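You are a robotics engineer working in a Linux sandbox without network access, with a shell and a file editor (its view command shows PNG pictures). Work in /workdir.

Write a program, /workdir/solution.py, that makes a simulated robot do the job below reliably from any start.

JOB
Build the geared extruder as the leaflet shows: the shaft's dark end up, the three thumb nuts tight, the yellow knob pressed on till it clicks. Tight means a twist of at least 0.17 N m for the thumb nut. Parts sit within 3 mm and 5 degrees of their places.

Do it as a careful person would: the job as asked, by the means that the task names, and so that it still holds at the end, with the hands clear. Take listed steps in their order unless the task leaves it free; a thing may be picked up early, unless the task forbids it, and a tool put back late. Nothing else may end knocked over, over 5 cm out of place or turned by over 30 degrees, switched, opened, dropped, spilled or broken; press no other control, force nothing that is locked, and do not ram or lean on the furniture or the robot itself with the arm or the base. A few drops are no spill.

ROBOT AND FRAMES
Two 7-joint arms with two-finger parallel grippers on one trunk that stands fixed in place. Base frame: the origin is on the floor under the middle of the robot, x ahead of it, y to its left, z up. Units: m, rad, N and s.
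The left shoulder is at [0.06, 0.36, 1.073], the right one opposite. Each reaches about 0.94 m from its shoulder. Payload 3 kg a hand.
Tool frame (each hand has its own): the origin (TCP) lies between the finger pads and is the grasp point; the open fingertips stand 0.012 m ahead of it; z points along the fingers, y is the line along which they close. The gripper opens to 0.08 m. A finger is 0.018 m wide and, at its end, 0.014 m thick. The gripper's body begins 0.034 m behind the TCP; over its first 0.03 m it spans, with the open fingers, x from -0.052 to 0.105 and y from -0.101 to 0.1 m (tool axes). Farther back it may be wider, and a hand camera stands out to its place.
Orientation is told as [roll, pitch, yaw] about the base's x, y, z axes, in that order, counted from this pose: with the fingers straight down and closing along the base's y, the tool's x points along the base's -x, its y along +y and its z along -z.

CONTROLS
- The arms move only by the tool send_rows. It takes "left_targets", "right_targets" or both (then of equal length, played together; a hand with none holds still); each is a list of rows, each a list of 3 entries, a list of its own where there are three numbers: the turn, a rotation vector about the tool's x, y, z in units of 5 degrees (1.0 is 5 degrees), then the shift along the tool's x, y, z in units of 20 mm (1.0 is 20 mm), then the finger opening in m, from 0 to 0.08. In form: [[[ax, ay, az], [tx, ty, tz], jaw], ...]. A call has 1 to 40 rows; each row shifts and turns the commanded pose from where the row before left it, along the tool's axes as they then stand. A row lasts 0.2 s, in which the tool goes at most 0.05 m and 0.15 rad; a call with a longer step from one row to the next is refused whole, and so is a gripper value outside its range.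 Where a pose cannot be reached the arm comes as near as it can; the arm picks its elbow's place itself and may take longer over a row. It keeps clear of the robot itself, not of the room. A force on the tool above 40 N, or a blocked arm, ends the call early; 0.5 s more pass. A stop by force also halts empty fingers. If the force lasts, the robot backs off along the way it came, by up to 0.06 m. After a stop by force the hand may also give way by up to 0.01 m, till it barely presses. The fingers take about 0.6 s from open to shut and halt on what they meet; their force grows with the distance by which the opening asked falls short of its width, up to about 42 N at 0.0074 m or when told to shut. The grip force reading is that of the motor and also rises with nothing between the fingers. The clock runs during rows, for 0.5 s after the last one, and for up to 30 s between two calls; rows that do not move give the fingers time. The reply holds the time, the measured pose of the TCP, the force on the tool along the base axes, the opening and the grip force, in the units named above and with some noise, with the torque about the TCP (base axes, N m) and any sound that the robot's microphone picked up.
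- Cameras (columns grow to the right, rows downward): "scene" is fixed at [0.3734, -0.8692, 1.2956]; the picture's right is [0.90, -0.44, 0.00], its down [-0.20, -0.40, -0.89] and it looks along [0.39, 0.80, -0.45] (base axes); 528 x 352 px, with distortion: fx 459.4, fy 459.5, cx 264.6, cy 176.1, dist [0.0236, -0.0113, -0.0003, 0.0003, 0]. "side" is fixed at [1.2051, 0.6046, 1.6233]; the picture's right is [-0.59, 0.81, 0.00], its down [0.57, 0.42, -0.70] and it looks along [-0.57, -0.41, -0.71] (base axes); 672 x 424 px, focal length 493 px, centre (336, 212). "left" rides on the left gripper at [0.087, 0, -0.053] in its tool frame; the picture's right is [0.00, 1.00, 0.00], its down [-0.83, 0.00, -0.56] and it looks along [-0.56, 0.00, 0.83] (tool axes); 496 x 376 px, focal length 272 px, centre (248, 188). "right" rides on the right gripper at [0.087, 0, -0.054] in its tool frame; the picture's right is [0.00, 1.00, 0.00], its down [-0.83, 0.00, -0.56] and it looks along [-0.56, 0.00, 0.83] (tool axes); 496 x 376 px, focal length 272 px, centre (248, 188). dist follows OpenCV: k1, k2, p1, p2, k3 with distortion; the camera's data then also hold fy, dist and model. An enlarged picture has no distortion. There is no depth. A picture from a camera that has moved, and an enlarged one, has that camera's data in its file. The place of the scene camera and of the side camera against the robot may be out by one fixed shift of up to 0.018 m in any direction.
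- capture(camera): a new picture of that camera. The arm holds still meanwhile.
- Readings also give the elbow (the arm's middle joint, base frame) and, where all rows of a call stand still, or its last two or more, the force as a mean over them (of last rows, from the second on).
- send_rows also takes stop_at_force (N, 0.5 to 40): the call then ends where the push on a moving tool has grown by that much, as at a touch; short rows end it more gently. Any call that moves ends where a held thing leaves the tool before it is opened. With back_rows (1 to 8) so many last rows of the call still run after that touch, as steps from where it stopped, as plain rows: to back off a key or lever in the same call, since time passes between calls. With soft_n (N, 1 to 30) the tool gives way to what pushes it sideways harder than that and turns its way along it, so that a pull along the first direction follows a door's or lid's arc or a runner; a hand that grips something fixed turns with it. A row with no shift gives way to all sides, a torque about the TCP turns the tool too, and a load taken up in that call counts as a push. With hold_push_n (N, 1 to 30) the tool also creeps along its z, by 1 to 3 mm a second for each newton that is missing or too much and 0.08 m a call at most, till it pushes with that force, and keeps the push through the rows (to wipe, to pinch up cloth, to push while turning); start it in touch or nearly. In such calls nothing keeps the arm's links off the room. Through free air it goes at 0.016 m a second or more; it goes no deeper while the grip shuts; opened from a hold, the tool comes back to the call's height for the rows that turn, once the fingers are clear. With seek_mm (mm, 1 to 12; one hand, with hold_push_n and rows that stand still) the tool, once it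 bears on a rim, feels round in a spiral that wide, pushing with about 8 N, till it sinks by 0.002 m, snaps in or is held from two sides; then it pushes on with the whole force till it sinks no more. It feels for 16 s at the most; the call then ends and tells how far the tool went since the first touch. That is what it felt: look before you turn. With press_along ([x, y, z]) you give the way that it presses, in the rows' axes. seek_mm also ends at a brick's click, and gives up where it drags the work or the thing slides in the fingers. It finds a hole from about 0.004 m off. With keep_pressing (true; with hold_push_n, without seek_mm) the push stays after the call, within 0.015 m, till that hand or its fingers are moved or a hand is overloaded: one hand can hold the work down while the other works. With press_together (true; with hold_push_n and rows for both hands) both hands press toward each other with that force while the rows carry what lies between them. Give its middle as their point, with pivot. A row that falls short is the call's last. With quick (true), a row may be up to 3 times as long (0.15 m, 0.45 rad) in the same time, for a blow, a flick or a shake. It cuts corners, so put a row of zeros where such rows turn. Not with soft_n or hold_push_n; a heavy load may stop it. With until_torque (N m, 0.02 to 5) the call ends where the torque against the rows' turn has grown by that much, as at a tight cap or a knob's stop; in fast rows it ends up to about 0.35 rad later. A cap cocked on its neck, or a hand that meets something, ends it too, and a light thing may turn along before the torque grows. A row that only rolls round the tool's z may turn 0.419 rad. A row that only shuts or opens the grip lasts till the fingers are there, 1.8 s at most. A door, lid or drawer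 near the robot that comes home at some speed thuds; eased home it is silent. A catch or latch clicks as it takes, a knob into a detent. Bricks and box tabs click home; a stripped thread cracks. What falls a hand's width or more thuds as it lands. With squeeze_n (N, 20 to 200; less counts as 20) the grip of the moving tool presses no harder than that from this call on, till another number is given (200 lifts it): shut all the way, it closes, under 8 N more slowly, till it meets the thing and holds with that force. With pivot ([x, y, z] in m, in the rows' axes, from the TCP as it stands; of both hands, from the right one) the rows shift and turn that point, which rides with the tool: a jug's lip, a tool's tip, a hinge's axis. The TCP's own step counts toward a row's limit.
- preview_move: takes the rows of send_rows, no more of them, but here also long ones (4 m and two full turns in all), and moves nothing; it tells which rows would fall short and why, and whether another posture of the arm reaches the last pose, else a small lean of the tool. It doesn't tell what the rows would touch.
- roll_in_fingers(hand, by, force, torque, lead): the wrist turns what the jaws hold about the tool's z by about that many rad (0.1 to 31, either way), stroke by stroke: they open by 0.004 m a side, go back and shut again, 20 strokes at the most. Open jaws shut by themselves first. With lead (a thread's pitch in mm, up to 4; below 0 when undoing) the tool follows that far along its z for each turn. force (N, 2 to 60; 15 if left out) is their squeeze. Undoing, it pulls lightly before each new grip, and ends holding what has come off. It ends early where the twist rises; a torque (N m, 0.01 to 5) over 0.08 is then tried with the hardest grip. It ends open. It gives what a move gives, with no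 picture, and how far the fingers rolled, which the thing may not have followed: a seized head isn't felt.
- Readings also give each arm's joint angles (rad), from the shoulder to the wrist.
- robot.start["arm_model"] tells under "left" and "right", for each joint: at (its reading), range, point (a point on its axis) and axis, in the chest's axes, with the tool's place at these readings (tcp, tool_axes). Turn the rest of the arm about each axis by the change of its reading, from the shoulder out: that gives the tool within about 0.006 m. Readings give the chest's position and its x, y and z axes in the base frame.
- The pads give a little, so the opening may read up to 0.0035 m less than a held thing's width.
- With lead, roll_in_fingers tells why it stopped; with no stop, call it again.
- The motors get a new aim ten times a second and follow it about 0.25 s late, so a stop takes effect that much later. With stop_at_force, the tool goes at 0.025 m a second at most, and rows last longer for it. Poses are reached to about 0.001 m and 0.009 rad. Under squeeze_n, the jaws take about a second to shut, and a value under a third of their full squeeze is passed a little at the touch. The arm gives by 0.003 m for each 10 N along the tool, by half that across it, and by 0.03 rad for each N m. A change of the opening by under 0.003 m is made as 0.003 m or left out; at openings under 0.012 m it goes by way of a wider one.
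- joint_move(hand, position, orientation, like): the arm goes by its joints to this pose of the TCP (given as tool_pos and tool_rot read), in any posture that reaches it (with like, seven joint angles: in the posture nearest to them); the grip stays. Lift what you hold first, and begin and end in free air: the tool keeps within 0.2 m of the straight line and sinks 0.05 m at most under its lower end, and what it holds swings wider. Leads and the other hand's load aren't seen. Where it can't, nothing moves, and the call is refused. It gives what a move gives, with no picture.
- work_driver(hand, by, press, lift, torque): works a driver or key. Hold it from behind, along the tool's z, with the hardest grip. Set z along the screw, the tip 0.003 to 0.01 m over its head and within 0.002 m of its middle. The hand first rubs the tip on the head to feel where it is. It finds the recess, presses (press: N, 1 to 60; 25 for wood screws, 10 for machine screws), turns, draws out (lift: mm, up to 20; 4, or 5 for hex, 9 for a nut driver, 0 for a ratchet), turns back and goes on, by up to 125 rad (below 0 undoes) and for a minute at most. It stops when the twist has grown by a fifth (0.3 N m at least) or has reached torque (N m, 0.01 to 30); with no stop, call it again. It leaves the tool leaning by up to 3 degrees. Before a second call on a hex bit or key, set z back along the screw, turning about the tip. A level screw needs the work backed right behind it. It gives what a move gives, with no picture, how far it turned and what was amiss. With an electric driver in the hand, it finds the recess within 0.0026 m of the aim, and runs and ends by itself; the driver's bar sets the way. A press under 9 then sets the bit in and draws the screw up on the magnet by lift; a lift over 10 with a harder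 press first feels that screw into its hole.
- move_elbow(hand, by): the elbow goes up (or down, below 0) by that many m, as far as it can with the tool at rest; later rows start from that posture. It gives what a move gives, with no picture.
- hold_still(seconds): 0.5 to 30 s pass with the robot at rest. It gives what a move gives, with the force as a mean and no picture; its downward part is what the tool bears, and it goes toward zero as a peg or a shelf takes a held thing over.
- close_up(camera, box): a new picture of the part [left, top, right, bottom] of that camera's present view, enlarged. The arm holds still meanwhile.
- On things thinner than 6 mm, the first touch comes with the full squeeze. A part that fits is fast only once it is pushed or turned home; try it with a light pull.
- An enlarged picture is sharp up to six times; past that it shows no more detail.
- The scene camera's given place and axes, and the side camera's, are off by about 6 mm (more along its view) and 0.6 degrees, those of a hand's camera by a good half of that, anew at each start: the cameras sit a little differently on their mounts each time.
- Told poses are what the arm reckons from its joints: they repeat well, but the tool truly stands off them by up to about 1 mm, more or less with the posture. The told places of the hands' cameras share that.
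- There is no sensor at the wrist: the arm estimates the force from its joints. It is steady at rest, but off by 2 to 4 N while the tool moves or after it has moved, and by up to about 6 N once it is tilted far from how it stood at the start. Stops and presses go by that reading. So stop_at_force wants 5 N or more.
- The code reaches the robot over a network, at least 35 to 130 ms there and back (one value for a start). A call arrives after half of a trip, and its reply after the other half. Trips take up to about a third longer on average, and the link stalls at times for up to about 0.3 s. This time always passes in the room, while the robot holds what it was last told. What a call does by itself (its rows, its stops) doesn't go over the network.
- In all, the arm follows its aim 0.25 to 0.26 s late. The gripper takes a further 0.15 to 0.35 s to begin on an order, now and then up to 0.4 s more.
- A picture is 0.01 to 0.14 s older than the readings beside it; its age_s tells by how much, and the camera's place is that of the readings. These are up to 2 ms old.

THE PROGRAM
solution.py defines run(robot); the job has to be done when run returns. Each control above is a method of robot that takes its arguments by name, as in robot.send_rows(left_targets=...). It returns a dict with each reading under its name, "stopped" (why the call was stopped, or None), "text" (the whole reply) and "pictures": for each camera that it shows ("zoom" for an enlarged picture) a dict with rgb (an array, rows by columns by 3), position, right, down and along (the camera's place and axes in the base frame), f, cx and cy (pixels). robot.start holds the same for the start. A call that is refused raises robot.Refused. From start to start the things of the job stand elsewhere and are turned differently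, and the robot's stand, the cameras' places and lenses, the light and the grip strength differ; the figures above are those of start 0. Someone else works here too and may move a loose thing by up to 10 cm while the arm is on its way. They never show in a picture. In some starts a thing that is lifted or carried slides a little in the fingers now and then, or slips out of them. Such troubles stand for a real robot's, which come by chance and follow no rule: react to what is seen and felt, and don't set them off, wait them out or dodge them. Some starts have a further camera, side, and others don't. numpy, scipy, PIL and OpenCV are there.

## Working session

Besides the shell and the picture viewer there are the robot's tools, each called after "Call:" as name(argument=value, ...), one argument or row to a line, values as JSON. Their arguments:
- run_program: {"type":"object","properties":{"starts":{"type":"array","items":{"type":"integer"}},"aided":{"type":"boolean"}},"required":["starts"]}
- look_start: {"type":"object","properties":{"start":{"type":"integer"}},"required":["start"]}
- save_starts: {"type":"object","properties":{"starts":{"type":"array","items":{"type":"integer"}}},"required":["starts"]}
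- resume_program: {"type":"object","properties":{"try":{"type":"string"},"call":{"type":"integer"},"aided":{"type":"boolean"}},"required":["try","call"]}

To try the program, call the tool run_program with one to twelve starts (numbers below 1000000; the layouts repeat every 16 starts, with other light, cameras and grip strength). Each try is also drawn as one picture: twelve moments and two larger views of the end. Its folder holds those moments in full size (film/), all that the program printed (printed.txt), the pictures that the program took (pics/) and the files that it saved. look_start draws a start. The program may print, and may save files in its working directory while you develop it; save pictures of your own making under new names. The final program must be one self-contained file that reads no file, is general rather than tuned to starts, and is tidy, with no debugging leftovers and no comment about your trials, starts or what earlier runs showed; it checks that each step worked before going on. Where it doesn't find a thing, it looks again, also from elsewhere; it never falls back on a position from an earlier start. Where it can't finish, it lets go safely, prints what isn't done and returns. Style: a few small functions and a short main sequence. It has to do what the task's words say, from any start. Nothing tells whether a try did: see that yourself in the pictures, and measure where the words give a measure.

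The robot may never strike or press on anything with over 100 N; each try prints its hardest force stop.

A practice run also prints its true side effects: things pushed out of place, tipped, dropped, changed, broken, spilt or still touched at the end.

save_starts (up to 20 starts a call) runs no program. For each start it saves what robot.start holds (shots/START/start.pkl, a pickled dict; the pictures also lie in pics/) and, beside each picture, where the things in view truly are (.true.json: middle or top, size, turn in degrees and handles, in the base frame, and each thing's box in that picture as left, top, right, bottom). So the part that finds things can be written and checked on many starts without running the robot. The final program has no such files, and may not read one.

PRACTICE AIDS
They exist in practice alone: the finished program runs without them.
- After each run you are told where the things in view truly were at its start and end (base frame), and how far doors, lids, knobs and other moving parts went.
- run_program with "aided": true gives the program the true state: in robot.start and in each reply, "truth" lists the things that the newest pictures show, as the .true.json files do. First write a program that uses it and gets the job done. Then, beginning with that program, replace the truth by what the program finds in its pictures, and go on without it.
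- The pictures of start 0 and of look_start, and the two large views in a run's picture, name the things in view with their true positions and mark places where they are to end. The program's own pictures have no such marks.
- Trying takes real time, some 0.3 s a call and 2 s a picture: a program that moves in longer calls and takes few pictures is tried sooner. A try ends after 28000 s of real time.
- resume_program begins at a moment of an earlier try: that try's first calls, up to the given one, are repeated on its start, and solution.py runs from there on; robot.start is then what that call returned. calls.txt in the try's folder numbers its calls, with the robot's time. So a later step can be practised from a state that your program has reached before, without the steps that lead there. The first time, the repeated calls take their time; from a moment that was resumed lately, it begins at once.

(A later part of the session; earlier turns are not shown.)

```bash
cd /workdir/dev; for s in 48 50; do echo "=== $s"; ./lg 031_start$s | grep -v "^ feel\|^ lifted\|checkpoint" | cut -c1-130; done
```

```text
=== 48
 costs [8.2, 7.2, 2.6]
bearing direct left cost 8.2 g 5.1 tilt 0>0 lean 29>29 w22 tcp [ 1.5 0. 18.8] z -2.0 closing 113 call 145 cpu 176
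 f028_bearing score 0.65 moved [ 0.2 -0.05 -0.54] tilt 0.6
 f029_bearing score 0.61 moved [ 0.09 -1.05 -0.19] tilt 0.1
 in hand [-0.78 -0.32 0.65] [-0.18 -0.12 -0.03]
 slid [ 0.3 -0.9 0.6] [ 0.3 -0. 0.1] F [0.6, -1.9, 3.3] w 0.0206 c156 t328 
 f032_bearing score 0.71 moved [0.31 0.13 4.29] tilt 0.5
 seated at [-0.13 0.31 4.29]
 push right cost 0.4 pitch 0 tcp [ 0.01 -42. 13.4 ]
 pushed [ 0.9 -0.3 -2.5] [ 0.2 -3.6 -0.3] F [0.7, 0.2, 3.5] w 0.08 c166 t349 
 f035_bearing score 0.86 moved [0.36 0.09 0.55] tilt 1.0
 seated at [-0.09 0.35 0.56]
shaft direct left cost 1.5 g 0.9 tilt 0>0 lean 16>16 w8 tcp [-3.4 0. 51.4] z -6.0 closing 142 call 170 cpu 177
 f036_shaft score 0.87 moved [-0.1 0.23 -0.35] tilt 0.1
 f037_shaft score 0.74 moved [-0.43 -0.37 -0.07] tilt 0.3
 in hand [ 0.13 -0.56 0.04] [ 0.17 -0.07 -0.02]
 slid [-0.5 0.4 1.2] [-0.2 0. -0.4] F [0.3, -0.8, 0.1] w 0.0076 c181 t377 
 f040_shaft score 0.81 moved [ 0.34 0.23 -0.77] tilt 1.1
 seated at [-0.23 0.34 -0.77]
large gear direct left cost 3.7 g 2.7 tilt 7>0 lean 9>16 w20 tcp [-1.6 0. 25.1] z 1.0 closing 8 call 186 cpu 178
 f041_gear score 0.71 moved [0.1 1.29 0.73] tilt 7.4
 f042_gear score 0.69 moved [1.06 0.51 0.26] tilt 0.5
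 in hand [ 1.15 -0.37 0.05] [ 0.16 0.61 -0.1 ]
 f044_shaft score 0.53 moved [ 0. -0.01 -0. ] tilt 1.3
 slid [0.5 0.2 1.7] [-0. -0.2 -0. ] F [1.3, -0.2, 3.3] w 0.0184 c196 t406 
 f046_gear score 0.81 moved [0.84 0.11 1.52] tilt 0.4
 seated at [-0.11 0.84 1.53]
pinion direct left cost 2.5 g 1.4 tilt 0>0 lean 8>8 w14 tcp [-1.7 0. 24.5] z 1.0 closing 120 call 201 cpu 180
 f047_pinion score 0.65 moved [-0.06 0.4 -0.07] tilt 0.7
 f048_pinion score 0.59 moved [-0.12 -0.69 -0.74] tilt 1.3
 in hand [-0.43 -0.44 0.81] [ 0.17 -1.01 0.09]
 slid [ 0.4 0. -0.3] [ 0.1 -0.1 0.2] F [0.3, -1.8, 2.3] w 0.0123 c211 t433 
 f051_pinion score 0.73 moved [0.12 0.15 0.15] tilt 0.1
 seated at [-0.15 0.11 0.15]
brass roller direct left cost 2.6 g 1.2 tilt 0>0 lean 12>12 w14 tcp [-2.6 0. 16.7] z 20.0 closing 172 call 216 cpu 182
 f052_roller score 0.61 moved [ 0.2 -0.16 -0.63] tilt 1.0
 f053_roller score 0.66 moved [ 1.43 -0.44 -0.75] tilt 0.3
 in hand [-1.28 -0.25 1.05] [-0.07 -0.02 0.03]
 f055_shaft score 0.84 moved [ 0.01 -0. -0.02] tilt 1.0
 slid [-0.2 0.9 -0.7] [ 0.2 0. -0. ] F [0.2, 0.5, 0.9] w 0.0124 c226 t461 
 f057_roller score 0.72 moved [ 0.11 0.46 -0.15] tilt 1.3
 seated at [-0.46 0.11 -0.15]
nylon sleeve direct left cost 3.1 g 1.2 tilt 0>0 lean 16>16 w14 tcp [-3.4 0. 12.9] z 31.0 closing 143 call 231 cpu 184
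 f058_sleeve score 0.54 moved [ 0.09 1.04 -0.16] tilt 1.1
 f059_sleeve score 0.77 moved [ 0.74 -1.02 -0.48] tilt 0.4
 in hand [-1.03 -0.36 0.8 ] [ 0.17 -0.25 -0.05]
 f061_shaft score 0.87 moved [-0. -0.02 -0.01] tilt 1.1
 slid [ 1.1 0.2 -0.5] [-0. -0.2 0.2] F [0.9, -1.0, 1.3] w 0.0126 c241 t487 
 f063_sleeve score 0.68 moved [ 0.4 0.41 -0.31] tilt 1.4
 seated at [-0.41 0.4 -0.31]
long spacer direct right cost 1.9 g 0.8 tilt 0>0 lean 22>22 w14 tcp [-2.1 0. 26.5] z 0.0 closing -128 call 246 cpu 184
 f064_spacer score 0.70 moved [ 0. 1.14 -0.23] tilt 0.2
 f065_spacer score 0.68 moved [-0.81 -0.82 0.9 ] tilt 1.6
 in hand [ 0.73 0.14 -1.26] [ 0.53 1.17 -0.21]
 slid [-0.3 -0.4 1.2] [-0. 0.2 0.1] F [-0.3, 0.9, 5.2] w 0.0137 c257 t518 
 f068_spacer score 0.70 moved [-0.04 0.61 0.52] tilt 0.4
 seated at [-0.61 -0.04 0.53]
 costs [None, 1.8, 2.8]
idler bridge staging left cost 2.8 g 2.6 tilt 0>0 lean 0>0 w14 tcp [ 0. 28. 42.] z -58.1 closing 60 call 262 cpu 188
 f069_bridge score 0.03 moved [-0.01 -2.04 -0.05] tilt 0.4
The idler bridge: it is not where it was.
 [call 271 says: left hand out of reach, approached as far as the arm can: row 4 (row 4: the arm is stretched; short by 0.009 m an
 v070_bridge score 0.00 like 0.00 weight -8 at [815.7 93.5 761.3] tilt 99.1 low 3.1
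 v072_bridge score 0.77 like 0.00 weight 303 at [815.4 151.6 768.3] tilt 0.0 low 10.0
 costs [None, 1.8, 2.0]
idler bridge staging left cost 2.0 g 1.1 tilt 0>0 lean 4>4 w70 tcp [-0.9 0. 31.6] z -58.0 closing -120 call 306 cpu 219
 f073_bridge score 0.71 moved [ 0.25 -0.1 -1.16] tilt 0.0
idler bridge direct right cost 1.9 g 1.0 tilt 0>0 lean 12>12 w70 tcp [ 0.1 -0. 37.6] z 0.0 closing -90 call 316 cpu 219
 f074_bridge score 0.67 moved [-0.07 -0.91 -0.39] tilt 0.1
 f075_bridge score 0.73 moved [-0.37 -0.12 -0.29] tilt 2.6
 in hand [0.18 0.37 0.26] [0.34 2.07 2.52]
 slid [-0. 0.4 0.7] [-0.1 0.2 -0. ] F [-0.6, 1.4, 2.4] w 0.0691 c327 t660 
 f078_bridge score 0.66 moved [-0.02 -0.01 0.16] tilt 0.3
 seated at [ 0.01 -0.02 0.16]
 costs [None, 9.7, 2.7]
bearing staging left cost 2.7 g 2.0 tilt 0>0 lean 0>0 w22 tcp [ 0. 0. 15.2] z -57.4 closing -165 call 332 cpu 230
 f079_bearing score 0.64 moved [ 0.33 0.08 -0.23] tilt 0.1
 costs [9.6, 9.7, 3.1]
bearing direct right cost 9.6 g 4.4 tilt 0>0 lean 8>8 w22 tcp [ 5.8 0. 17.1] z 25.9 closing 142 call 343 cpu 241
 f080_bearing score 0.63 moved [ 0.13 -0.71 -0.07] tilt 0.0
 f081_bearing score 0.66 moved [ 1.48 -1.07 -1.05] tilt 0.0
 in hand [-1.66 0.06 1.3 ] [-0.06 0.09 0.03]
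 slid [ 0.6 -0.6 0.4] [-0. 0.1 0. ] F [-2.5, -0.4, 5.6] w 0.0208 c354 t735 
 f084_bearing score 0.76 moved [-0.13 0. 7.79] tilt 1.2
 seated at [ 0. -0.1 7.79]
 push right cost 0.5 pitch 0 tcp [ 30.57 -40.54 40.3 ]
 pushed [ 2. 0.9 -2. ] [ 0.9 -3.1 -0.4] F [-1.7, 1.0, 2.2] w 0.0798 c363 t753 
 push right cost 2.4 pitch 5 tcp [ 51.08 -16.63 38.36]
 pushed [ 1. 0.5 -0.4] [ 2.1 -1.9 -0. ] F [0.4, 0.3, 2.9] w 0.0798 c368 t766 
 f088_bearing score 0.80 moved [ 0.41 -0.52 1.45] tilt 3.7
 seated at [0.52 0.41 1.45]
 push right cost 0.5 pitch 0 tcp [ 19.74 -42. 40.3 ]
 pushed [ 1.5 0.1 -1.6] [ 0.1 -2.7 -0.1] F [-0.8, -0.7, 0.3] w 0.0798 c376 t780 
 push right cost 2.3 pitch 5 tcp [ 51.05 -16.63 38.36]
 pushed [ 0.8 1.6 -1.1] [ 2.7 -2.1 0. ] F [-0.2, 1.0, 4.5] w 0.08 c381 t792 
 f092_bearing score 0.79 moved [-0.36 0.06 0.72] tilt 4.3
 seated at [-0.05 -0.36 0.72]
cover direct right cost 4.5 g 3.5 tilt 0>0 lean 4>4 w18 tcp [ 20.7 -24.2 15. ] z 36.6 closing -139 call 385 cpu 244
 f093_cover score 0.90 moved [ 0.21 0.43 -0.1 ] tilt 0.2
 f094_cover score 0.82 moved [-0.67 -0.35 0.53] tilt 0.8
 in hand [ 0.7 0.17 -0.57] [0.35 0.22 0.04]
 slid [ 0. -0.2 1. ] [-0.3 -0. -0.2] F [-1.5, 0.5, 3.8] w 0.0171 c395 t815 
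 f097_cover score 0.80 moved [ 0.25 0.23 -0.14] tilt 0.3
 seated at [-0.23 0.25 -0.14]
 costs [7.1, 6.8, 2.7]
bearing direct left cost 7.1 g 4.9 tilt 0>0 lean 16>16 w22 tcp [-4.1 0. 18. ] z 43.6 closing -15 call 400 cpu 254
 f098_bearing score 0.67 moved [ 0.29 0.4 -0.58] tilt 0.3
 f099_bearing score 0.68 moved [-0.92 1.29 -0.99] tilt 1.3
 in hand [-1.46 -0.99 0.62] [-0.23 -0.98 -0.07]
 f101_shaft score 0.54 moved [-0.02 0.02 0.01] tilt 0.6
 slid [ 0.2 0.1 -0.9] [0.1 0.1 0.1] F [-0.2, 0.7, 1.8] w 0.0204 c411 t851 
 shoved [ 3.5 -7.4 9.2] [ 0.4 -0.3 -105. ] F [-1.1, -2.0, 3.4] w 0.0204 c412 t854 
 f103_bearing score 0.73 moved [ 0.07 1.26 13.18] tilt 8.7
 seated at [-1.27 0.05 13.18]
 push right cost 2.2 pitch 0 tcp [-13.4 -32.34 59. ]
 pushed [4.1 0.4 8.3] [-0.1 -3.3 -0.1] F [-2.2, 0.5, 2.0] w 0.08 c422 t876 
 f106_bearing score 0.50 moved [ 0.37 0.04 12.63] tilt 10.7
 seated at [-0.04 0.26 12.63]
 push right cost 2.5 pitch 0 tcp [-13.39 -32.4 59. ]
 pushed [5.7 1. 6.6] [-0.3 -4.8 -0.2] F [0.2, 0.5, 2.3] w 0.08 c430 t890 
 f109_bearing score 0.68 moved [-0.15 0.62 12.09] tilt 11.4
 seated at [-0.61 -0.27 12.09]
The bearing: it stands 12 mm proud.
 [call 440 says: right hand out of reach, approached as far as the arm can: row 4 (row 4: the arm is stretched; short by 0.036 m a
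 v110_bearing score 0.69 like 0.00 weight 38 at [795.7 -14.8 853.8] tilt 7.0 low 109.0
bearing direct right cost 6.8 g 5.0 tilt 7>1 lean 15>22 w22 tcp [ 2.9 0. 18.5] z 43.6 closing -112 call 443 cpu 260
 f111_bearing score 0.42 moved [ 0.29 0.38 -0.61] tilt 9.4
 f112_bearing score 0.54 moved [-0.52 -1.06 0.44] tilt 8.9
 in hand [ 0.93 0.08 -0.84] [-1.44 8.46 0.68]
 f114_shaft score 0.39 moved [ 0.03 -0.01 0.01] tilt 2.2
 slid [ 1.3 -1.6 28.6] [-0.1 0.1 -0.2] F [-1.1, 0.2, 2.9] w 0.0204 c453 t926 
 slid [ 0.4 -0.6 0.9] [-0.1 0. 0. ] F [0.0, -0.2, 2.7] w 0.0204 c457 t933 
 shoved [0.5 1.3 7.5] [ 1.3 1. 157. ] F [-1.3, 0.3, 2.7] w 0.0204 c458 t936 
 f116_bearing score 0.60 moved [0.03 0.09 9.07] tilt 3.8
 seated at [-0.09 -0.02 9.07]
 push right cost 3.1 pitch 5 tcp [33.93 10.37 59.56]
 pushed [1.2 4.6 5.6] [ 3.7 -1. 0.2] F [-1.5, -0.7, 4.1] w 0.08 c467 t954 
 f119_bearing score 0.75 moved [0.37 0.12 8.27] tilt 4.7
 seated at [-0.06 0.32 8.28]
 push right cost 3.3 pitch 5 tcp [33.98 10.37 59.56]
 pushed [3.1 3.7 2.8] [ 4. -0.6 -0. ] F [-0.8, -1.2, 3.8] w 0.08 c475 t968 
 f122_bearing score 0.72 moved [ 0.58 -0.41 6.78] tilt 4.1
 seated at [0.46 0.6 6.78]
The bearing: it stands 7 mm proud.
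 [call 485 says: right hand out of reach, approached as far as the arm can: row 4 (row 4: the arm is stretched; short by 0.036 m a
 v123_bearing score 0.71 like 0.00 weight 22 at [795.2 -14.5 848.5] tilt 5.8 low 103.9
bearing direct right cost 7.0 g 4.9 tilt 6>0 lean 21>16 w22 tcp [ 4.1 0. 18. ] z 43.6 closing -135 call 488 cpu 268
 f124_bearing score 0.60 moved [ 0.23 0.2 -0.85] tilt 4.8
 f125_bearing score 0.56 moved [0.15 0.01 0.91] tilt 0.3
 in hand [-0.37 -0.1 -0.84] [-0.28 0.17 0.09]
 f127_shaft score 0.26 moved [ 0. -0.02 -0.01] tilt 2.0
 slid [ 0.4 -2.1 20.4] [-0.5 0.8 -0. ] F [-0.2, -0.4, 1.3] w 0.0211 c498 t1004 
 slid [0. 0.2 1.4] [-0. -0. 0.] F [-0.2, 2.7, 4.0] w 0.021 c507 t1018 
 shoved [4.9 0.4 4.2] [ 0. 2. 135.] F [-0.5, 4.2, 2.1] w 0.0208 c509 t1022 
 f129_bearing score 0.73 moved [ 0.48 -0.38 4.53] tilt 1.8
 seated at [0.38 0.5 4.52]
 push right cost 1.9 pitch 0 tcp [34.7 -4.55 59. ]
 pushed [1.6 1.2 1. ] [ 2.7 -1.3 -0.1] F [-2.0, 0.0, 4.4] w 0.08 c518 t1038 
 f132_bearing score 0.74 moved [ 0.17 -0.3 3.03] tilt 6.5
 seated at [0.32 0.15 3.03]
 push right cost 2.1 pitch 5 tcp [35.05 5.85 59.56]
 pushed [ 2.2 0.7 -0.6] [ 3.3 -0.8 0.2] F [-2.6, 0.7, 3.2] w 0.08 c526 t1051 
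 f135_bearing score 0.73 moved [ 0.27 -0.44 2.87] tilt 5.8
 seated at [0.44 0.25 2.87]
The bearing: it stands 3 mm proud.
FAILED Traceback (most recent call last):
 File "/workdir/dev/dbg.py", line 121, in drive
 ~~~~~~~^^^^^^^^^^^^^^^^^^^^
 File "/workdir/dev/work.py", line 416, in mount
 raise Trouble("the %s could not be mounted" % seat.kind.name)
bench.Trouble: the bearing could not be mounted

01:14:05 271.128613275
=== 50
bearing direct right cost 5.2 g 2.6 tilt 0>0 lean 0>0 w22 tcp [ 0. 0. 16.] z -2.0 closing -90 call 145 cpu 122
 f028_bearing score 0.61 moved [ 0.01 -0.2 -0.28] tilt 0.3
 f029_bearing score 0.56 moved [-0.33 1.42 -1.57] tilt 0.3
 in hand [-1.42 0.32 1.57] [ 0.05 0.42 -0.03]
 slid [-0.4 0.5 0.3] [-0. 0.1 -0.1] F [-2.1, 0.5, 1.0] w 0.0205 c155 t285 
 f032_bearing score 0.78 moved [-0.17 0.04 3.36] tilt 0.7
 seated at [-0.05 -0.17 3.36]
 push right cost 0.3 pitch 0 tcp [ -0.02 -42. 13.4 ]
 pushed [ 0.8 0.1 -2.6] [ 0.1 -3.4 -0.2] F [-1.0, 0.2, 1.6] w 0.0799 c164 t301 
 f035_bearing score 0.90 moved [-0.01 0.06 -0.21] tilt 0.3
 seated at [-0.06 -0.01 -0.21]
shaft direct left cost 3.2 g 1.1 tilt 0>0 lean 29>29 w8 tcp [-3.5 0. 52.2] z -6.0 closing 142 call 168 cpu 123
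 f036_shaft score 0.83 moved [ 0.28 -0.1 -0.33] tilt 0.1
 f037_shaft score 0.82 moved [ 0.58 -0.74 -0.13] tilt 0.3
 in hand [-0.74 -0.23 0.55] [-0.11 -0.18 0.05]
 slid [ 0.5 -0.3 -0.1] [-0.1 0.2 0.1] F [-1.3, 3.4, 1.3] w 0.0076 c179 t330 
 f040_shaft score 0.85 moved [ 0.01 -0.15 -0.39] tilt 0.8
 seated at [ 0.15 0.01 -0.39]
large gear direct left cost 6.9 g 3.5 tilt 7>0 lean 30>36 w20 tcp [-2.3 0. 26. ] z 1.0 closing 121 call 184 cpu 125
 f041_gear score 0.72 moved [-0.49 0.49 0.97] tilt 6.6
 f042_gear score 0.64 moved [ 0.12 -1.58 0.08] tilt 1.4
 in hand [-1.19 -0.71 0.77] [-3.74 -0.07 -7.08]
 f044_shaft score 0.83 moved [-0.04 -0.04 -0.01] tilt 0.9
 slid [ 0.7 -0.5 55.3] [ 0.1 -0.2 0.1] F [-1.3, 3.3, -1.1] w 0.0175 c194 t356 
 f045_gear score 0.63 moved [ 0.08 -0.12 -0.02] tilt 0.1
 in hand [-0.1 0.03 0.09] [-0.03 0.12 -0.02]
 f047_shaft score 0.86 moved [-0.1 -0.06 -0.01] tilt 1.1
 slid [ 1.2 -1.7 55. ] [-0.1 -0.1 0.1] F [-0.4, 1.5, 0.2] w 0.0175 c207 t376 
 f048_gear score 0.61 moved [-0.01 0.03 -0.01] tilt 0.6
 in hand [ 0.03 0. -0.01] [0.02 0.33 0.05]
 f050_shaft score 0.87 moved [-0.04 -0.03 -0.02] tilt 1.3
 slid [ 1.1 -1. 55. ] [-0.2 0. -0.1] F [-0.7, 3.2, 0.1] w 0.0175 c220 t395 
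The large gear: it does not slide on.
 v051_gear score 0.81 like 0.00 weight 31 at [ 643.2 -116.3 747.8] tilt 0.0 low -0.2
large gear direct right cost 2.3 g 1.7 tilt 0>0 lean 4>4 w20 tcp [-0.9 0. 23.7] z 1.0 closing 162 call 242 cpu 128
 f052_gear score 0.63 moved [ 0.62 -0.3 0.76] tilt 0.2
 f053_gear score 0.55 moved [ 0.24 0.33 -0.32] tilt 0.5
 in hand [-0.11 0.39 0.33] [-0.33 0.32 -4.62]
 f055_shaft score 0.68 moved [ 0.03 0.08 -0.01] tilt 0.8
 slid [-0.2 -0.6 0.8] [-0.1 -0.2 -0.1] F [-2.5, -0.5, 1.1] w 0.0178 c252 t457 
 f057_gear score 0.72 moved [-0.63 -0.14 1.46] tilt 0.1
 seated at [ 0.13 -0.63 1.46]
pinion direct right cost 2.5 g 1.7 tilt 0>0 lean 16>16 w14 tcp [ 1.6 0. 24.1] z 1.0 closing -93 call 257 cpu 130
 f058_pinion score 0.56 moved [-0.27 -0.68 -0.11] tilt 0.4
 f059_pinion score 0.53 moved [-0.36 -0.7 0.35] tilt 0.4
 in hand [ 0.59 0.32 -0.53] [0.54 0.69 1.68]
 slid [-0.4 -0. 0.5] [ 0. 0.1 -0. ] F [-2.1, -0.1, -0.9] w 0.0122 c267 t486 
 f062_pinion score 0.70 moved [0.13 0.14 0.31] tilt 0.2
 seated at [-0.14 0.13 0.31]
brass roller direct right cost 3.0 g 1.4 tilt 0>0 lean 16>16 w14 tcp [-3.4 0. 17.1] z 20.0 closing -165 call 272 cpu 132
 f063_roller score 0.49 moved [ 0.36 -0.26 -0.58] tilt 1.0
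 f064_roller score 0.58 moved [-1.04 -0.02 0.52] tilt 0.2
 in hand [ 0.82 0.25 -0.78] [-0.17 0.05 0.05]
 f066_shaft score 0.74 moved [ 0.02 0. -0.01] tilt 1.2
 slid [-0.5 0.4 0.4] [-0. -0.3 -0.1] F [-3.3, 0.2, -1.7] w 0.0122 c282 t514 
 f068_roller score 0.67 moved [ 0.11 -0.17 -0.08] tilt 1.5
 seated at [ 0.17 0.11 -0.08]
nylon sleeve direct left cost 4.9 g 1.3 tilt 0>0 lean 29>29 w14 tcp [-6. 0. 12.2] z 31.0 closing 142 call 287 cpu 133
 f069_sleeve score 0.66 moved [ 0.32 -0.91 -0.18] tilt 0.8
 f070_sleeve score 0.80 moved [ 0.57 -0.6 0.22] tilt 0.4
 in hand [-0.82 -0.13 0.21] [ 0.14 0.03 -0.08]
 f072_shaft score 0.86 moved [-0. -0.02 0.03] tilt 1.2
 slid [-0.3 0.3 -0.2] [ 0.3 0.1 -0. ] F [1.2, 1.9, 0.2] w 0.0129 c298 t544 
 f074_sleeve score 0.83 moved [-0.05 -0.15 -0.13] tilt 0.8
 seated at [ 0.15 -0.05 -0.13]
long spacer direct right cost 1.1 g 0.7 tilt 0>0 lean 8>8 w14 tcp [-1.7 0. 32.1] z 0.0 closing -120 call 303 cpu 133
 f075_spacer score 0.70 moved [ 0.11 -0.31 -0.21] tilt 0.3
 f076_spacer score 0.71 moved [ 0.06 0.87 -0.47] tilt 1.0
 in hand [-0.71 0.38 0.58] [-0.07 1.04 0. ]
 slid [1. 0.7 1. ] [ 0.1 0.1 -0.2] F [-1.3, 0.5, -1.8] w 0.0125 c314 t575 
 f079_spacer score 0.69 moved [ 0.24 0.01 -1.17] tilt 3.3
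 seated at [-0.01 0.24 -1.17]
idler bridge direct right cost 3.1 g 0.9 tilt 48>0 lean 27>22 w70 tcp [ 2.1 -0. 36.5] z 0.0 closing -90 call 319 cpu 134
 f080_bridge score 0.58 moved [ 0.1 -0.46 -0.01] tilt 48.1
 f081_bridge score 0.66 moved [ 0.1 0.09 -0.19] tilt 0.1
 in hand [-0.02 -0.1 0.21] [-0.25 0.16 -0.16]
 slid [-0.4 0.2 0.2] [-0.2 -0. 0.1] F [-3.4, 1.1, -2.1] w 0.069 c329 t603 
 f084_bridge score 0.65 moved [-0.05 0.07 0.16] tilt 0.4
 seated at [-0.07 -0.05 0.16]
 costs [None, 5.2, 2.6]
bearing staging left cost 2.6 g 2.0 tilt 0>0 lean 0>0 w22 tcp [ 0. 0. 15.2] z -58.0 closing 105 call 334 cpu 145
 f085_bearing score 0.65 moved [ 0.16 -0.17 -0.13] tilt 0.3
bearing direct right cost 5.2 g 3.4 tilt 0>0 lean 0>0 w22 tcp [-5. 0. 16.] z 25.9 closing -135 call 345 cpu 149
 f086_bearing score 0.62 moved [-0.22 0.07 -0.26] tilt 0.1
 f087_bearing score 0.59 moved [ 1.05 1.08 -1.06] tilt 0.3
 in hand [-1.5 0.03 1.07] [0.01 0.39 0.03]
 slid [0.3 0.2 0.3] [ 0.2 -0.1 -0.1] F [-1.7, 0.1, -0.7] w 0.0208 c356 t671 
 f090_bearing score 0.77 moved [-0.1 -0.16 7.76] tilt 0.6
 seated at [ 0.16 -0.1 7.76]
 push right cost 0.5 pitch 0 tcp [-19.1 -16.07 40.3 ]
 pushed [ 0.8 0.1 -1.8] [-2.3 -1.9 0.5] F [-1.9, -1.3, 2.2] w 0.0799 c365 t688 
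 push right cost 1.0 pitch 0 tcp [-14.1 -9.04 37.8 ]
 pushed [0.5 0.4 0. ] [-1.8 -1.2 -0.2] F [-2.7, 0.1, 0.2] w 0.0799 c370 t699 
 f094_bearing score 0.71 moved [ 0.36 -0.03 1.2 ] tilt 3.7
 seated at [0.03 0.36 1.2 ]
 push right cost 0.5 pitch 0 tcp [ 30.58 -40.56 40.3 ]
 pushed [ 0.9 0.3 -2.5] [ 1. -3.5 0.1] F [-1.3, 0.4, 2.7] w 0.0795 c378 t714 
 push right cost 1.1 pitch 0 tcp [-14.11 -9.06 37.8 ]
 pushed [ 0.2 -0.2 -1. ] [-2.6 -1.6 -0.3] F [-1.9, -0.5, 2.7] w 0.0799 c383 t726 
 f098_bearing score 0.72 moved [0.35 0. 0.75] tilt 3.5
 seated at [-0. 0.35 0.75]
cover direct right cost 2.1 g 1.5 tilt 0>0 lean 8>8 w18 tcp [-29.3 -0. 11.5] z 36.6 closing -90 call 387 cpu 152
 f099_cover score 0.86 moved [ 0.18 -0.4 -0.39] tilt 0.1
 f100_cover score 0.81 moved [-0.27 -0.02 -0.02] tilt 0.1
 in hand [0.02 0.27 0.01] [-0.22 0.12 -0.3 ]
 slid [ 0.1 -0.2 0.6] [ 0.2 0.1 -0.1] F [-0.9, 2.0, 1.8] w 0.0172 c397 t751 
 f103_cover score 0.84 moved [ 0.01 0.12 -0.09] tilt 0.1
 seated at [-0.12 0.01 -0.09]
 costs [8.8, 4.5, 2.6]
bearing staging left cost 2.6 g 2.0 tilt 0>0 lean 0>0 w22 tcp [ 0. 0. 15.2] z -57.2 closing 105 call 402 cpu 160
 f104_bearing score 0.66 moved [ 0.11 -0.48 -0.37] tilt 0.1
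bearing direct right cost 4.6 g 2.6 tilt 0>0 lean 0>0 w22 tcp [ 0. 0. 16.] z 43.6 closing -98 call 413 cpu 163
 f105_bearing score 0.63 moved [-0.52 -0.42 0.05] tilt 0.1
 f106_bearing score 0.57 moved [ 0.39 1.68 -1.31] tilt 0.1
 in hand [-1.71 -0.15 1.32] [-0.18 0.28 0.02]
 f108_shaft score 0.71 moved [0. 0.01 0.01] tilt 0.5
 slid [-0.3 -0.3 -0.4] [-0.1 -0. -0. ] F [-0.8, 1.1, -0.6] w 0.0205 c424 t815 
 shoved [-0.4 -3.3 7.1] [ -1.1 0.2 172.5] F [-1.4, 1.5, -0.3] w 0.0205 c425 t818 
 f110_bearing score 0.67 moved [-0.15 -0.06 10.57] tilt 4.7
 seated at [ 0.08 -0.14 10.57]
 push right cost 2.7 pitch 0 tcp [30.32 17.51 59. ]
 pushed [-1.2 3.2 7.4] [2.2 0.7 0.2] F [-3.8, 0.3, 4.2] w 0.0799 c434 t834 
 f113_bearing score 0.67 moved [-0.74 0.99 10.09] tilt 8.1
 seated at [-0.96 -0.72 10.09]
 push right cost 2.7 pitch 0 tcp [30.33 17.51 59. ]
 pushed [0.1 0.9 7.2] [2.3 0.3 0.3] F [-1.2, -1.9, 1.8] w 0.0799 c442 t848 
 f116_bearing score 0.67 moved [ 0.83 -0.2 9.27] tilt 5.2
 seated at [0.26 0.93 9.26]
The bearing: it stands 9 mm proud.
 v117_bearing score 0.84 like 0.00 weight 60 at [ 794.7 -114.6 851.1] tilt 5.6 low 106.5
bearing direct right cost 4.5 g 2.6 tilt 6>1 lean 6>1 w22 tcp [ 0. 0. 16.] z 43.6 closing -90 call 455 cpu 169
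 f118_bearing score 0.60 moved [ 0.55 -0.23 -0.61] tilt 6.4
 f119_bearing score 0.59 moved [-0.5 1.97 -0.59] tilt 1.5
 in hand [-1.97 0.51 0.57] [ 0.35 0.17 -0.03]
 f121_shaft score 0.32 moved [-0.01 -0.01 0. ] tilt 0.4
 slid [-0.1 -1.5 24.9] [ 0.2 -0.1 0.2] F [-2.0, 0.6, 1.8] w 0.0205 c465 t884 
 slid [ 0.2 -0.4 13.8] [-0. -0.1 0. ] F [-2.9, 0.6, 0.7] w 0.0205 c470 t892 
 slid [-0.3 -0.3 3.3] [ 0.1 -0.2 0. ] F [-3.4, 1.7, 5.9] w 0.0205 c475 t899 
 shoved [ 1.6 -9.1 3.7] [ 0.8 -2. -179.5] F [-2.9, 3.9, 1.5] w 0.0205 c478 t905 
 f123_bearing score 0.71 moved [-0.25 -0.14 6.14] tilt 1.9
 seated at [ 0.14 -0.26 6.14]
 push right cost 1.4 pitch 0 tcp [35. -0.01 59. ]
 pushed [1.7 1.9 3.3] [ 3. -1. 0.5] F [-0.7, 0.4, 3.7] w 0.0799 c487 t921 
 f126_bearing score 0.68 moved [-0.45 0.3 6.22] tilt 6.1
 seated at [-0.25 -0.4 6.22]
 push right cost 1.5 pitch 1 tcp [ 30.37 -17.45 59. ]
 pushed [ 2.8 -0.9 0.6] [ 2.7 -2.7 -0.1] F [-2.1, 0.8, 1.5] w 0.0799 c495 t937 
 f129_bearing score 0.70 moved [ 0.04 -0.21 3.48] tilt 6.1
 seated at [0.25 0.03 3.48]
The bearing: it stands 3 mm proud.
 v130_bearing score 0.40 like 0.00 weight 1 at [ 795. -115.3 845.1] tilt 8.9 low 100.0
 v132_bearing score 0.00 like 0.00 weight -0 at [ 841.4 -137.3 768.5] tilt 75.0 low 17.3
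 v133_bearing score 0.48 like 0.00 weight 10 at [683.1 230.5 755.5] tilt 58.3 low 5.0
The bearing: it is not in sight.
FAILED Traceback (most recent call last):
 File "/workdir/dev/dbg.py", line 121, in drive
 ~~~~~~~^^^^^^^^^^^^^^^^^^^^
 File "/workdir/dev/work.py", line 416, in mount
 raise Trouble("the %s could not be mounted" % seat.kind.name)
bench.Trouble: the bearing could not be mounted

01:11:12 209.982434874
```

```bash
cd /workdir/dev; for s in 51 59 61 63; do echo "=== $s"; ./lg 031_start$s | grep -v "^ feel\|^ lifted\|checkpoint\|^ in hand\|File\|~~\|raise\|FAILED\|costs" | grep -v "^ f0.*score 0.[5-9].*tilt [01]\.[0-9]$" | cut -c1-130; done
```

```text
=== 51
bearing direct left cost 4.8 g 2.6 tilt 0>0 lean 0>0 w22 tcp [ 0. 0. 16.] z -2.0 closing 90 call 144 cpu 129
 slid [-0.4 -0.1 0. ] [ 0.2 0. -0.1] F [-0.1, -0.9, 1.7] w 0.0208 c154 t279 
 seated at [-0.19 -0.51 3.64]
 push left cost 0.3 pitch 0 tcp [ 0.03 -42.01 13.4 ]
 pushed [ 1.8 -1.6 -2.5] [-0.5 -3.6 0.1] F [-1.6, -0.2, 3.3] w 0.0797 c163 t294 
 seated at [ 0.13 0.13 -0.4 ]
shaft direct left cost 0.9 g 0.7 tilt 0>0 lean 4>4 w8 tcp [-0.9 0. 50. ] z -6.0 closing 172 call 167 cpu 130
 slid [-1.4 0.5 0.3] [ 0. -0.2 0.1] F [-0.7, 0.4, 1.7] w 0.0078 c177 t319 
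 seated at [-0.19 0.1 -0.72]
large gear direct left cost 2.4 g 1.7 tilt 0>0 lean 4>4 w20 tcp [-0.9 0. 23.7] z 1.0 closing 172 call 182 cpu 132
 slid [ 1.2 -0.2 55.1] [-0.1 -0.5 0.2] F [-0.4, 0.1, 0.2] w 0.0184 c192 t343 
 slid [-1. 0.6 1. ] [ 0. 0.1 -0.1] F [-0.7, 0.2, 6.3] w 0.0186 c194 t348 
 seated at [-0.2 -0.52 1.32]
pinion direct left cost 1.8 g 1.4 tilt 0>0 lean 8>8 w14 tcp [-1.6 -0.6 24.5] z 1.0 closing 83 call 199 cpu 134
 slid [-0.5 -0.7 -0.7] [-0.1 0.3 -0.3] F [-0.1, 0.1, 0.5] w 0.0124 c209 t375 
 seated at [ 0.01 -0.22 0.03]
brass roller direct left cost 2.0 g 1.2 tilt 0>0 lean 4>4 w14 tcp [-0.9 0. 17. ] z 20.0 closing 180 call 214 cpu 136
 slid [-0.6 -0.5 -0.1] [ 0.1 -0.3 -0.3] F [1.0, -0.5, 0.5] w 0.013 c224 t402 
 seated at [ 0.16 0.08 -0.38]
nylon sleeve direct left cost 2.7 g 1.1 tilt 0>0 lean 8>8 w14 tcp [-1.7 0. 13.2] z 31.0 closing 120 call 229 cpu 138
 slid [-0.6 -0.1 -1.6] [0.1 0.1 0.1] F [-0.2, -1.0, -0.5] w 0.0124 c239 t428 
 seated at [ 0.05 -0.12 -0.04]
long spacer direct left cost 0.9 g 0.7 tilt 0>0 lean 0>0 w14 tcp [ 0. 0. 31.] z 0.0 closing 60 call 244 cpu 138
 slid [-0.5 0.1 0.1] [ 0. -0.1 0.1] F [-0.7, -1.4, 0.8] w 0.013 c254 t454 
 seated at [-0.18 -0.61 0.78]
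idler bridge direct right cost 5.1 g 2.4 tilt 48>0 lean 26>22 w14 tcp [ 4.6 -28. 36.5] z 0.0 closing -90 call 259 cpu 139
 f069_bridge score 0.71 moved [0.45 0.17 0.55] tilt 48.3
 slid [ 0.6 -0.7 0.5] [ 0.1 0.1 -0.2] F [0.7, -0.1, -2.0] w 0.013 c270 t485 
 seated at [0.06 0.13 0.07]
bearing direct left cost 5.0 g 2.9 tilt 0>0 lean 4>4 w22 tcp [ 4.1 0. 15.8] z 25.9 closing 135 call 275 cpu 145
 slid [-0.6 -0.8 0.4] [ 0.1 0.1 -0.1] F [0.3, -0.9, 1.1] w 0.0205 c286 t518 
 f078_bearing score 0.43 moved [-0.15 -0.3 -0.1 ] tilt 1.4
 seated at [ 0.29 -0.16 -0.1 ]
cover direct right cost 5.7 g 4.4 tilt 0>0 lean 16>16 w18 tcp [ 19.1 -22.3 18.1] z 36.6 closing -139 call 291 cpu 147
 slid [-0.3 -0.1 -0. ] [ 0.2 -0.1 0.1] F [-0.2, 1.7, 1.7] w 0.0165 c302 t546 
 seated at [-0.17 -0.06 0.04]
bearing direct left cost 4.9 g 2.6 tilt 0>0 lean 0>0 w22 tcp [ 0. 0. 16.] z 43.6 closing 120 call 307 cpu 152
 slid [ 0.3 0.2 -0.4] [-0.2 -0. -0.1] F [0.4, -0.7, 0.6] w 0.0205 c318 t578 
 shoved [-1. 0.7 3.1] [-0.1 -0.4 30.1] F [-0.5, -1.8, 2.0] w 0.0205 c319 t581 
 seated at [-0.34 0.28 5.68]
 push left cost 1.9 pitch 1 tcp [-34.67 -4.52 59. ]
 pushed [ 1.9 -1.3 3.9] [-2.6 -1.5 -0.4] F [0.0, -0.5, 3.0] w 0.0799 c328 t597 
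 f092_bearing score 0.80 moved [0.18 0.59 5.59] tilt 4.4
 seated at [-0.61 0.16 5.59]
 push left cost 2.3 pitch 0 tcp [-34.74 -4.6 59. ]
 pushed [ 2.1 -1.4 2.4] [-3.2 -1.8 -0.3] F [-0.8, -1.0, 4.5] w 0.0799 c336 t610 
 f095_bearing score 0.76 moved [0.05 0.89 4.7 ] tilt 3.8
 seated at [-0.93 0.01 4.69]
The bearing: it stands 5 mm proud.
 [call 346 says: left hand out of reach, approached as far as the arm can: row 4 (row 4: the arm is stretched; short by 0.008 m an
 v096_bearing score 0.37 like 0.00 weight 1 at [794.1 84.7 846.4] tilt 6.1 low 101.8
 [call 378 says: left hand out of reach, approached as far as the arm can: row 4 (row 4: the arm is stretched; short by 0.02 m and
 v098_bearing score 0.00 like 0.00 weight -0 at [840. 69.8 773.7] tilt 75.0 low 22.5
 [call 384 says: left hand out of reach, approached as far as the arm can: row 4 (row 4: the arm is stretched; short by 0.031 m an
 v099_bearing score 0.00 like 0.00 weight -0 at [848.6 72.4 764. ] tilt 90.0 low 13.0
The bearing: it is not in sight.
 [call 416 says: left hand out of reach, approached as far as the arm can: row 4 (row 4: the arm is stretched; short by 0.019 m an
 v101_bearing score 0.00 like 0.00 weight -0 at [836. 70.1 777. ] tilt 75.0 low 25.8
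 [call 422 says: left hand out of reach, approached as far as the arm can: row 4 (row 4: the arm is stretched; short by 0.031 m an
 v102_bearing score 0.01 like 0.00 weight -0 at [836.5 61.1 772.7] tilt 92.1 low 21.8
 [call 428 says: left hand out of reach, approached as far as the arm can: row 4 (row 4: the arm is stretched; short by 0.006 m an
 v103_bearing score 0.00 like 0.00 weight -0 at [862.6 108.5 780.4] tilt 45.0 low 30.8
The bearing: it is not in sight.
bench.Trouble: the bearing could not be mounted

01:02:07 228.5400937
=== 59
bearing direct right cost 7.1 g 4.9 tilt 0>0 lean 16>16 w22 tcp [ 4.1 0. 18. ] z -2.0 closing -158 call 145 cpu 179
 slid [-0.2 0.7 1.1] [ 0.1 -0.1 0. ] F [1.6, -0.6, 2.7] w 0.0205 c155 t322 
 seated at [-0.12 -0.01 4.24]
 push right cost 0.3 pitch 0 tcp [ -0. -42.01 13.4 ]
 pushed [ 2.3 0.7 -2.6] [ 0.1 -3.2 -0.1] F [-0.7, -0.8, 2.0] w 0.0799 c165 t341 
 seated at [-0.2 0.26 -0.05]
shaft direct left cost 2.1 g 1.0 tilt 0>0 lean 22>22 w8 tcp [-2.1 0. 51.9] z -6.0 closing 142 call 169 cpu 180
 slid [0.2 0.3 0. ] [-0.2 0.1 0.4] F [-0.8, -0.3, 1.7] w 0.0076 c180 t370 
 seated at [-0.09 0.32 -0.62]
large gear direct left cost 5.3 g 2.8 tilt 0>0 lean 29>29 w20 tcp [ 1.5 0. 24.2] z 1.0 closing 111 call 185 cpu 181
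The large gear: stopped in row 11 (left hand): the held thing left the tool; the commanded pose is now the measured one.
 [call 198 says: left hand out of reach, approached as far as the arm can: row 4 (row 4: the arm is stretched; short by 0.012 m an
 v042_gear score 0.00 like 0.00 weight -14 at [839.6 97.9 758.9] tilt 135.6 low -0.4
The large gear: it is not in sight.
The large gear: it is not in sight.
bench.Trouble: the large gear could not be mounted

00:57:12 280.4637225
=== 61
bearing direct left cost 7.0 g 4.9 tilt 0>0 lean 16>16 w22 tcp [ 4.1 0. 18. ] z -2.0 closing -158 call 145 cpu 168
 slid [ 0.5 -0.1 1.9] [ 0.2 0. -0.1] F [0.6, 0.6, 3.1] w 0.0207 c156 t321 
 seated at [0.14 0.25 4.13]
 push left cost 0.3 pitch 0 tcp [ -0.02 -42.01 13.4 ]
 pushed [ 0.6 -0.5 -0.9] [-0.2 -2. 0.2] F [1.6, 0.1, 1.4] w 0.0801 c173 t350 
 seated at [0.1 0.19 0.2 ]
shaft direct left cost 1.1 g 0.8 tilt 0>0 lean 8>8 w8 tcp [ 1.7 0. 50.5] z -6.0 closing -8 call 177 cpu 169
 slid [-0.2 -0.7 -1. ] [ 0.1 -0.1 -0.1] F [0.6, 0.7, 0.0] w 0.0078 c187 t375 
 seated at [ 0.25 -0.11 -1.36]
large gear direct left cost 2.7 g 2.1 tilt 0>0 lean 8>8 w20 tcp [-0.8 0. 24.2] z 1.0 closing -3 call 192 cpu 170
 slid [-0.5 0.1 52.9] [-0.3 0. -0. ] F [0.0, 0.3, 0.0] w 0.0177 c202 t400 
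 f045_gear score 0.24 moved [-0.85 -0.23 1.71] tilt 1.1
The large gear: it sits badly in the fingers.
 v046_gear score 0.80 like 0.00 weight 96 at [643.2 145.5 748.2] tilt 0.0 low 0.2
large gear direct left cost 2.7 g 2.1 tilt 0>0 lean 8>8 w20 tcp [-0.8 0. 24.2] z 1.0 closing -3 call 226 cpu 174
 slid [-0.8 -0.2 51.2] [ 0.3 0.1 -0.2] F [0.5, 0.9, 0.9] w 0.0183 c236 t460 
 f051_gear score 0.22 moved [-0.94 -1.21 0.1 ] tilt 1.3
The large gear: it sits badly in the fingers.
 v052_gear score 0.57 like 0.00 weight 52 at [643.7 145.4 750.1] tilt 4.8 low -0.1
large gear direct left cost 2.7 g 2.1 tilt 5>0 lean 3>8 w20 tcp [-0.8 0. 24.2] z 1.0 closing -3 call 260 cpu 178
 slid [-1.2 -0.4 50.7] [-0.1 0.1 -0.1] F [0.4, 0.4, 0.7] w 0.0177 c270 t521 
 f057_gear score 0.24 moved [-0.73 -0.94 7.32] tilt 0.5
The large gear: it sits badly in the fingers.
bench.Trouble: the large gear could not be mounted

00:57:52 179.442995402
=== 63
bearing direct right cost 5.3 g 2.6 tilt 0>0 lean 0>0 w22 tcp [ 0. 0. 16.] z -2.0 closing -90 call 149 cpu 87
 slid [ 0.1 -0. 0.1] [-0. -0.2 0. ] F [-1.0, -0.1, 1.7] w 0.0208 c159 t273 
 f033_bearing score 0.51 moved [0.28 0.2 1.42] tilt 6.8
 seated at [-0.2 0.28 1.42]
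 push right cost 0.3 pitch 0 tcp [ -0. -42. 13.4]
 pushed [ 1.5 -0.3 3.3] [-0.1 -2.9 -0.1] F [-0.9, 0.4, 6.1] w 0.0799 c168 t287 
 f036_bearing score 0.72 moved [0.52 0.02 1.2 ] tilt 10.2
 seated at [-0.02 0.52 1.2 ]
 push right cost 0.3 pitch 0 tcp [ -0. -42. 13.4]
 pushed [ 1.9 0.6 -3. ] [ 0.1 -3.6 -0.2] F [0.4, 0.3, 4.6] w 0.0799 c176 t301 
 seated at [-0.07 -0.06 -0.18]
shaft direct left cost 3.2 g 1.1 tilt 0>0 lean 29>29 w8 tcp [-3.5 0. 52.2] z -6.0 closing 142 call 180 cpu 89
 slid [ 0.6 -0.5 -0.2] [ 0.1 -0.2 -0.1] F [0.2, -0.6, 2.5] w 0.0076 c191 t329 
 seated at [ 0.12 0.07 -0.36]
large gear direct right cost 2.3 g 1.5 tilt 0>0 lean 0>0 w20 tcp [ 0. 0. 23.1] z 4.0 closing -85 call 196 cpu 91
 slid [-0. -0.6 -0.3] [-0.3 0.2 -0. ] F [-0.7, -0.5, 0.8] w 0.0175 c207 t361 
 seated at [ 0.3 -0.11 1.01]
pinion direct right cost 2.2 g 1.2 tilt 0>0 lean 4>4 w14 tcp [-0.9 0. 24. ] z 3.0 closing -139 call 212 cpu 94
 slid [-0.5 -0.1 -0.7] [ 0. -0.1 -0.3] F [-0.2, 0.5, 2.2] w 0.0129 c222 t389 
 seated at [-0.12 -0.08 -0.07]
brass roller direct left cost 5.4 g 2.2 tilt 0>0 lean 29>29 w14 tcp [-1. 0. 19.2] z 20.0 closing 135 call 227 cpu 95
 slid [ 0.7 -1.2 35.9] [-0.3 -0.2 0. ] F [0.1, -0.3, 1.2] w 0.0129 c238 t418 
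 f062_shaft score 0.85 moved [ 0. -0.04 0.05] tilt 2.2
 slid [-0.7 -0.6 -0.3] [ 0.2 -0. 0.1] F [0.2, 0.2, 2.0] w 0.0129 c251 t438 
 seated at [ 0.22 -0.12 0. ]
nylon sleeve direct left cost 4.8 g 1.6 tilt 0>0 lean 29>29 w14 tcp [-6. 0. 13.7] z 28.0 closing 142 call 256 cpu 97
 slid [-0.3 -0.1 0.1] [-0.3 -0.1 -0.2] F [0.1, 1.1, 1.3] w 0.0125 c266 t463 
 seated at [-0.35 0.35 -0.09]
long spacer direct left cost 5.9 g 2.0 tilt 90>0 lean 46>44 w14 tcp [-11.1 0. 33.8] z 0.0 closing 112 call 271 cpu 98
 f071_spacer score 0.30 moved [ 0.8 1.69 -0.05] tilt 89.5
The long spacer: it is not where it was.
 v072_spacer score 0.39 like 0.00 weight 1 at [ 669.4 -213.8 746.6] tilt 88.8 low -0.8
 v074_spacer score 0.41 like 0.00 weight 5 at [702.4 -73.9 745. ] tilt 94.2 low -3.3
 v075_spacer score 0.38 like 0.00 weight 3 at [ 702. -136.4 745.3] tilt 87.1 low -2.5
 v076_spacer score 0.56 like 0.00 weight 23 at [ 670.3 -216.4 745.8] tilt 89.8 low -1.2
long spacer direct left cost 6.8 g 2.0 tilt 90>0 lean 46>44 w14 tcp [-11.1 0. 33.8] z 0.0 closing 112 call 326 cpu 117
 f077_spacer score 0.27 moved [ 0.17 -0.08 -0.03] tilt 89.7
The long spacer: it is not where it was.
 v078_spacer score 0.48 like 0.00 weight 10 at [ 667.1 -216.4 747.8] tilt 71.9 low -4.0
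 v080_spacer score 0.39 like 0.00 weight 4 at [702.5 -74. 745. ] tilt 86.0 low -3.1
 v081_spacer score 0.39 like 0.00 weight 4 at [ 702.7 -137. 744.6] tilt 91.0 low -2.7
 v082_spacer score 0.64 like 0.00 weight 31 at [ 952.9 -305.8 768.1] tilt 35.9 low 10.5
The long spacer: no way to take it.
bench.Trouble: the long spacer could not be mounted

00:56:19 134.009387998
```

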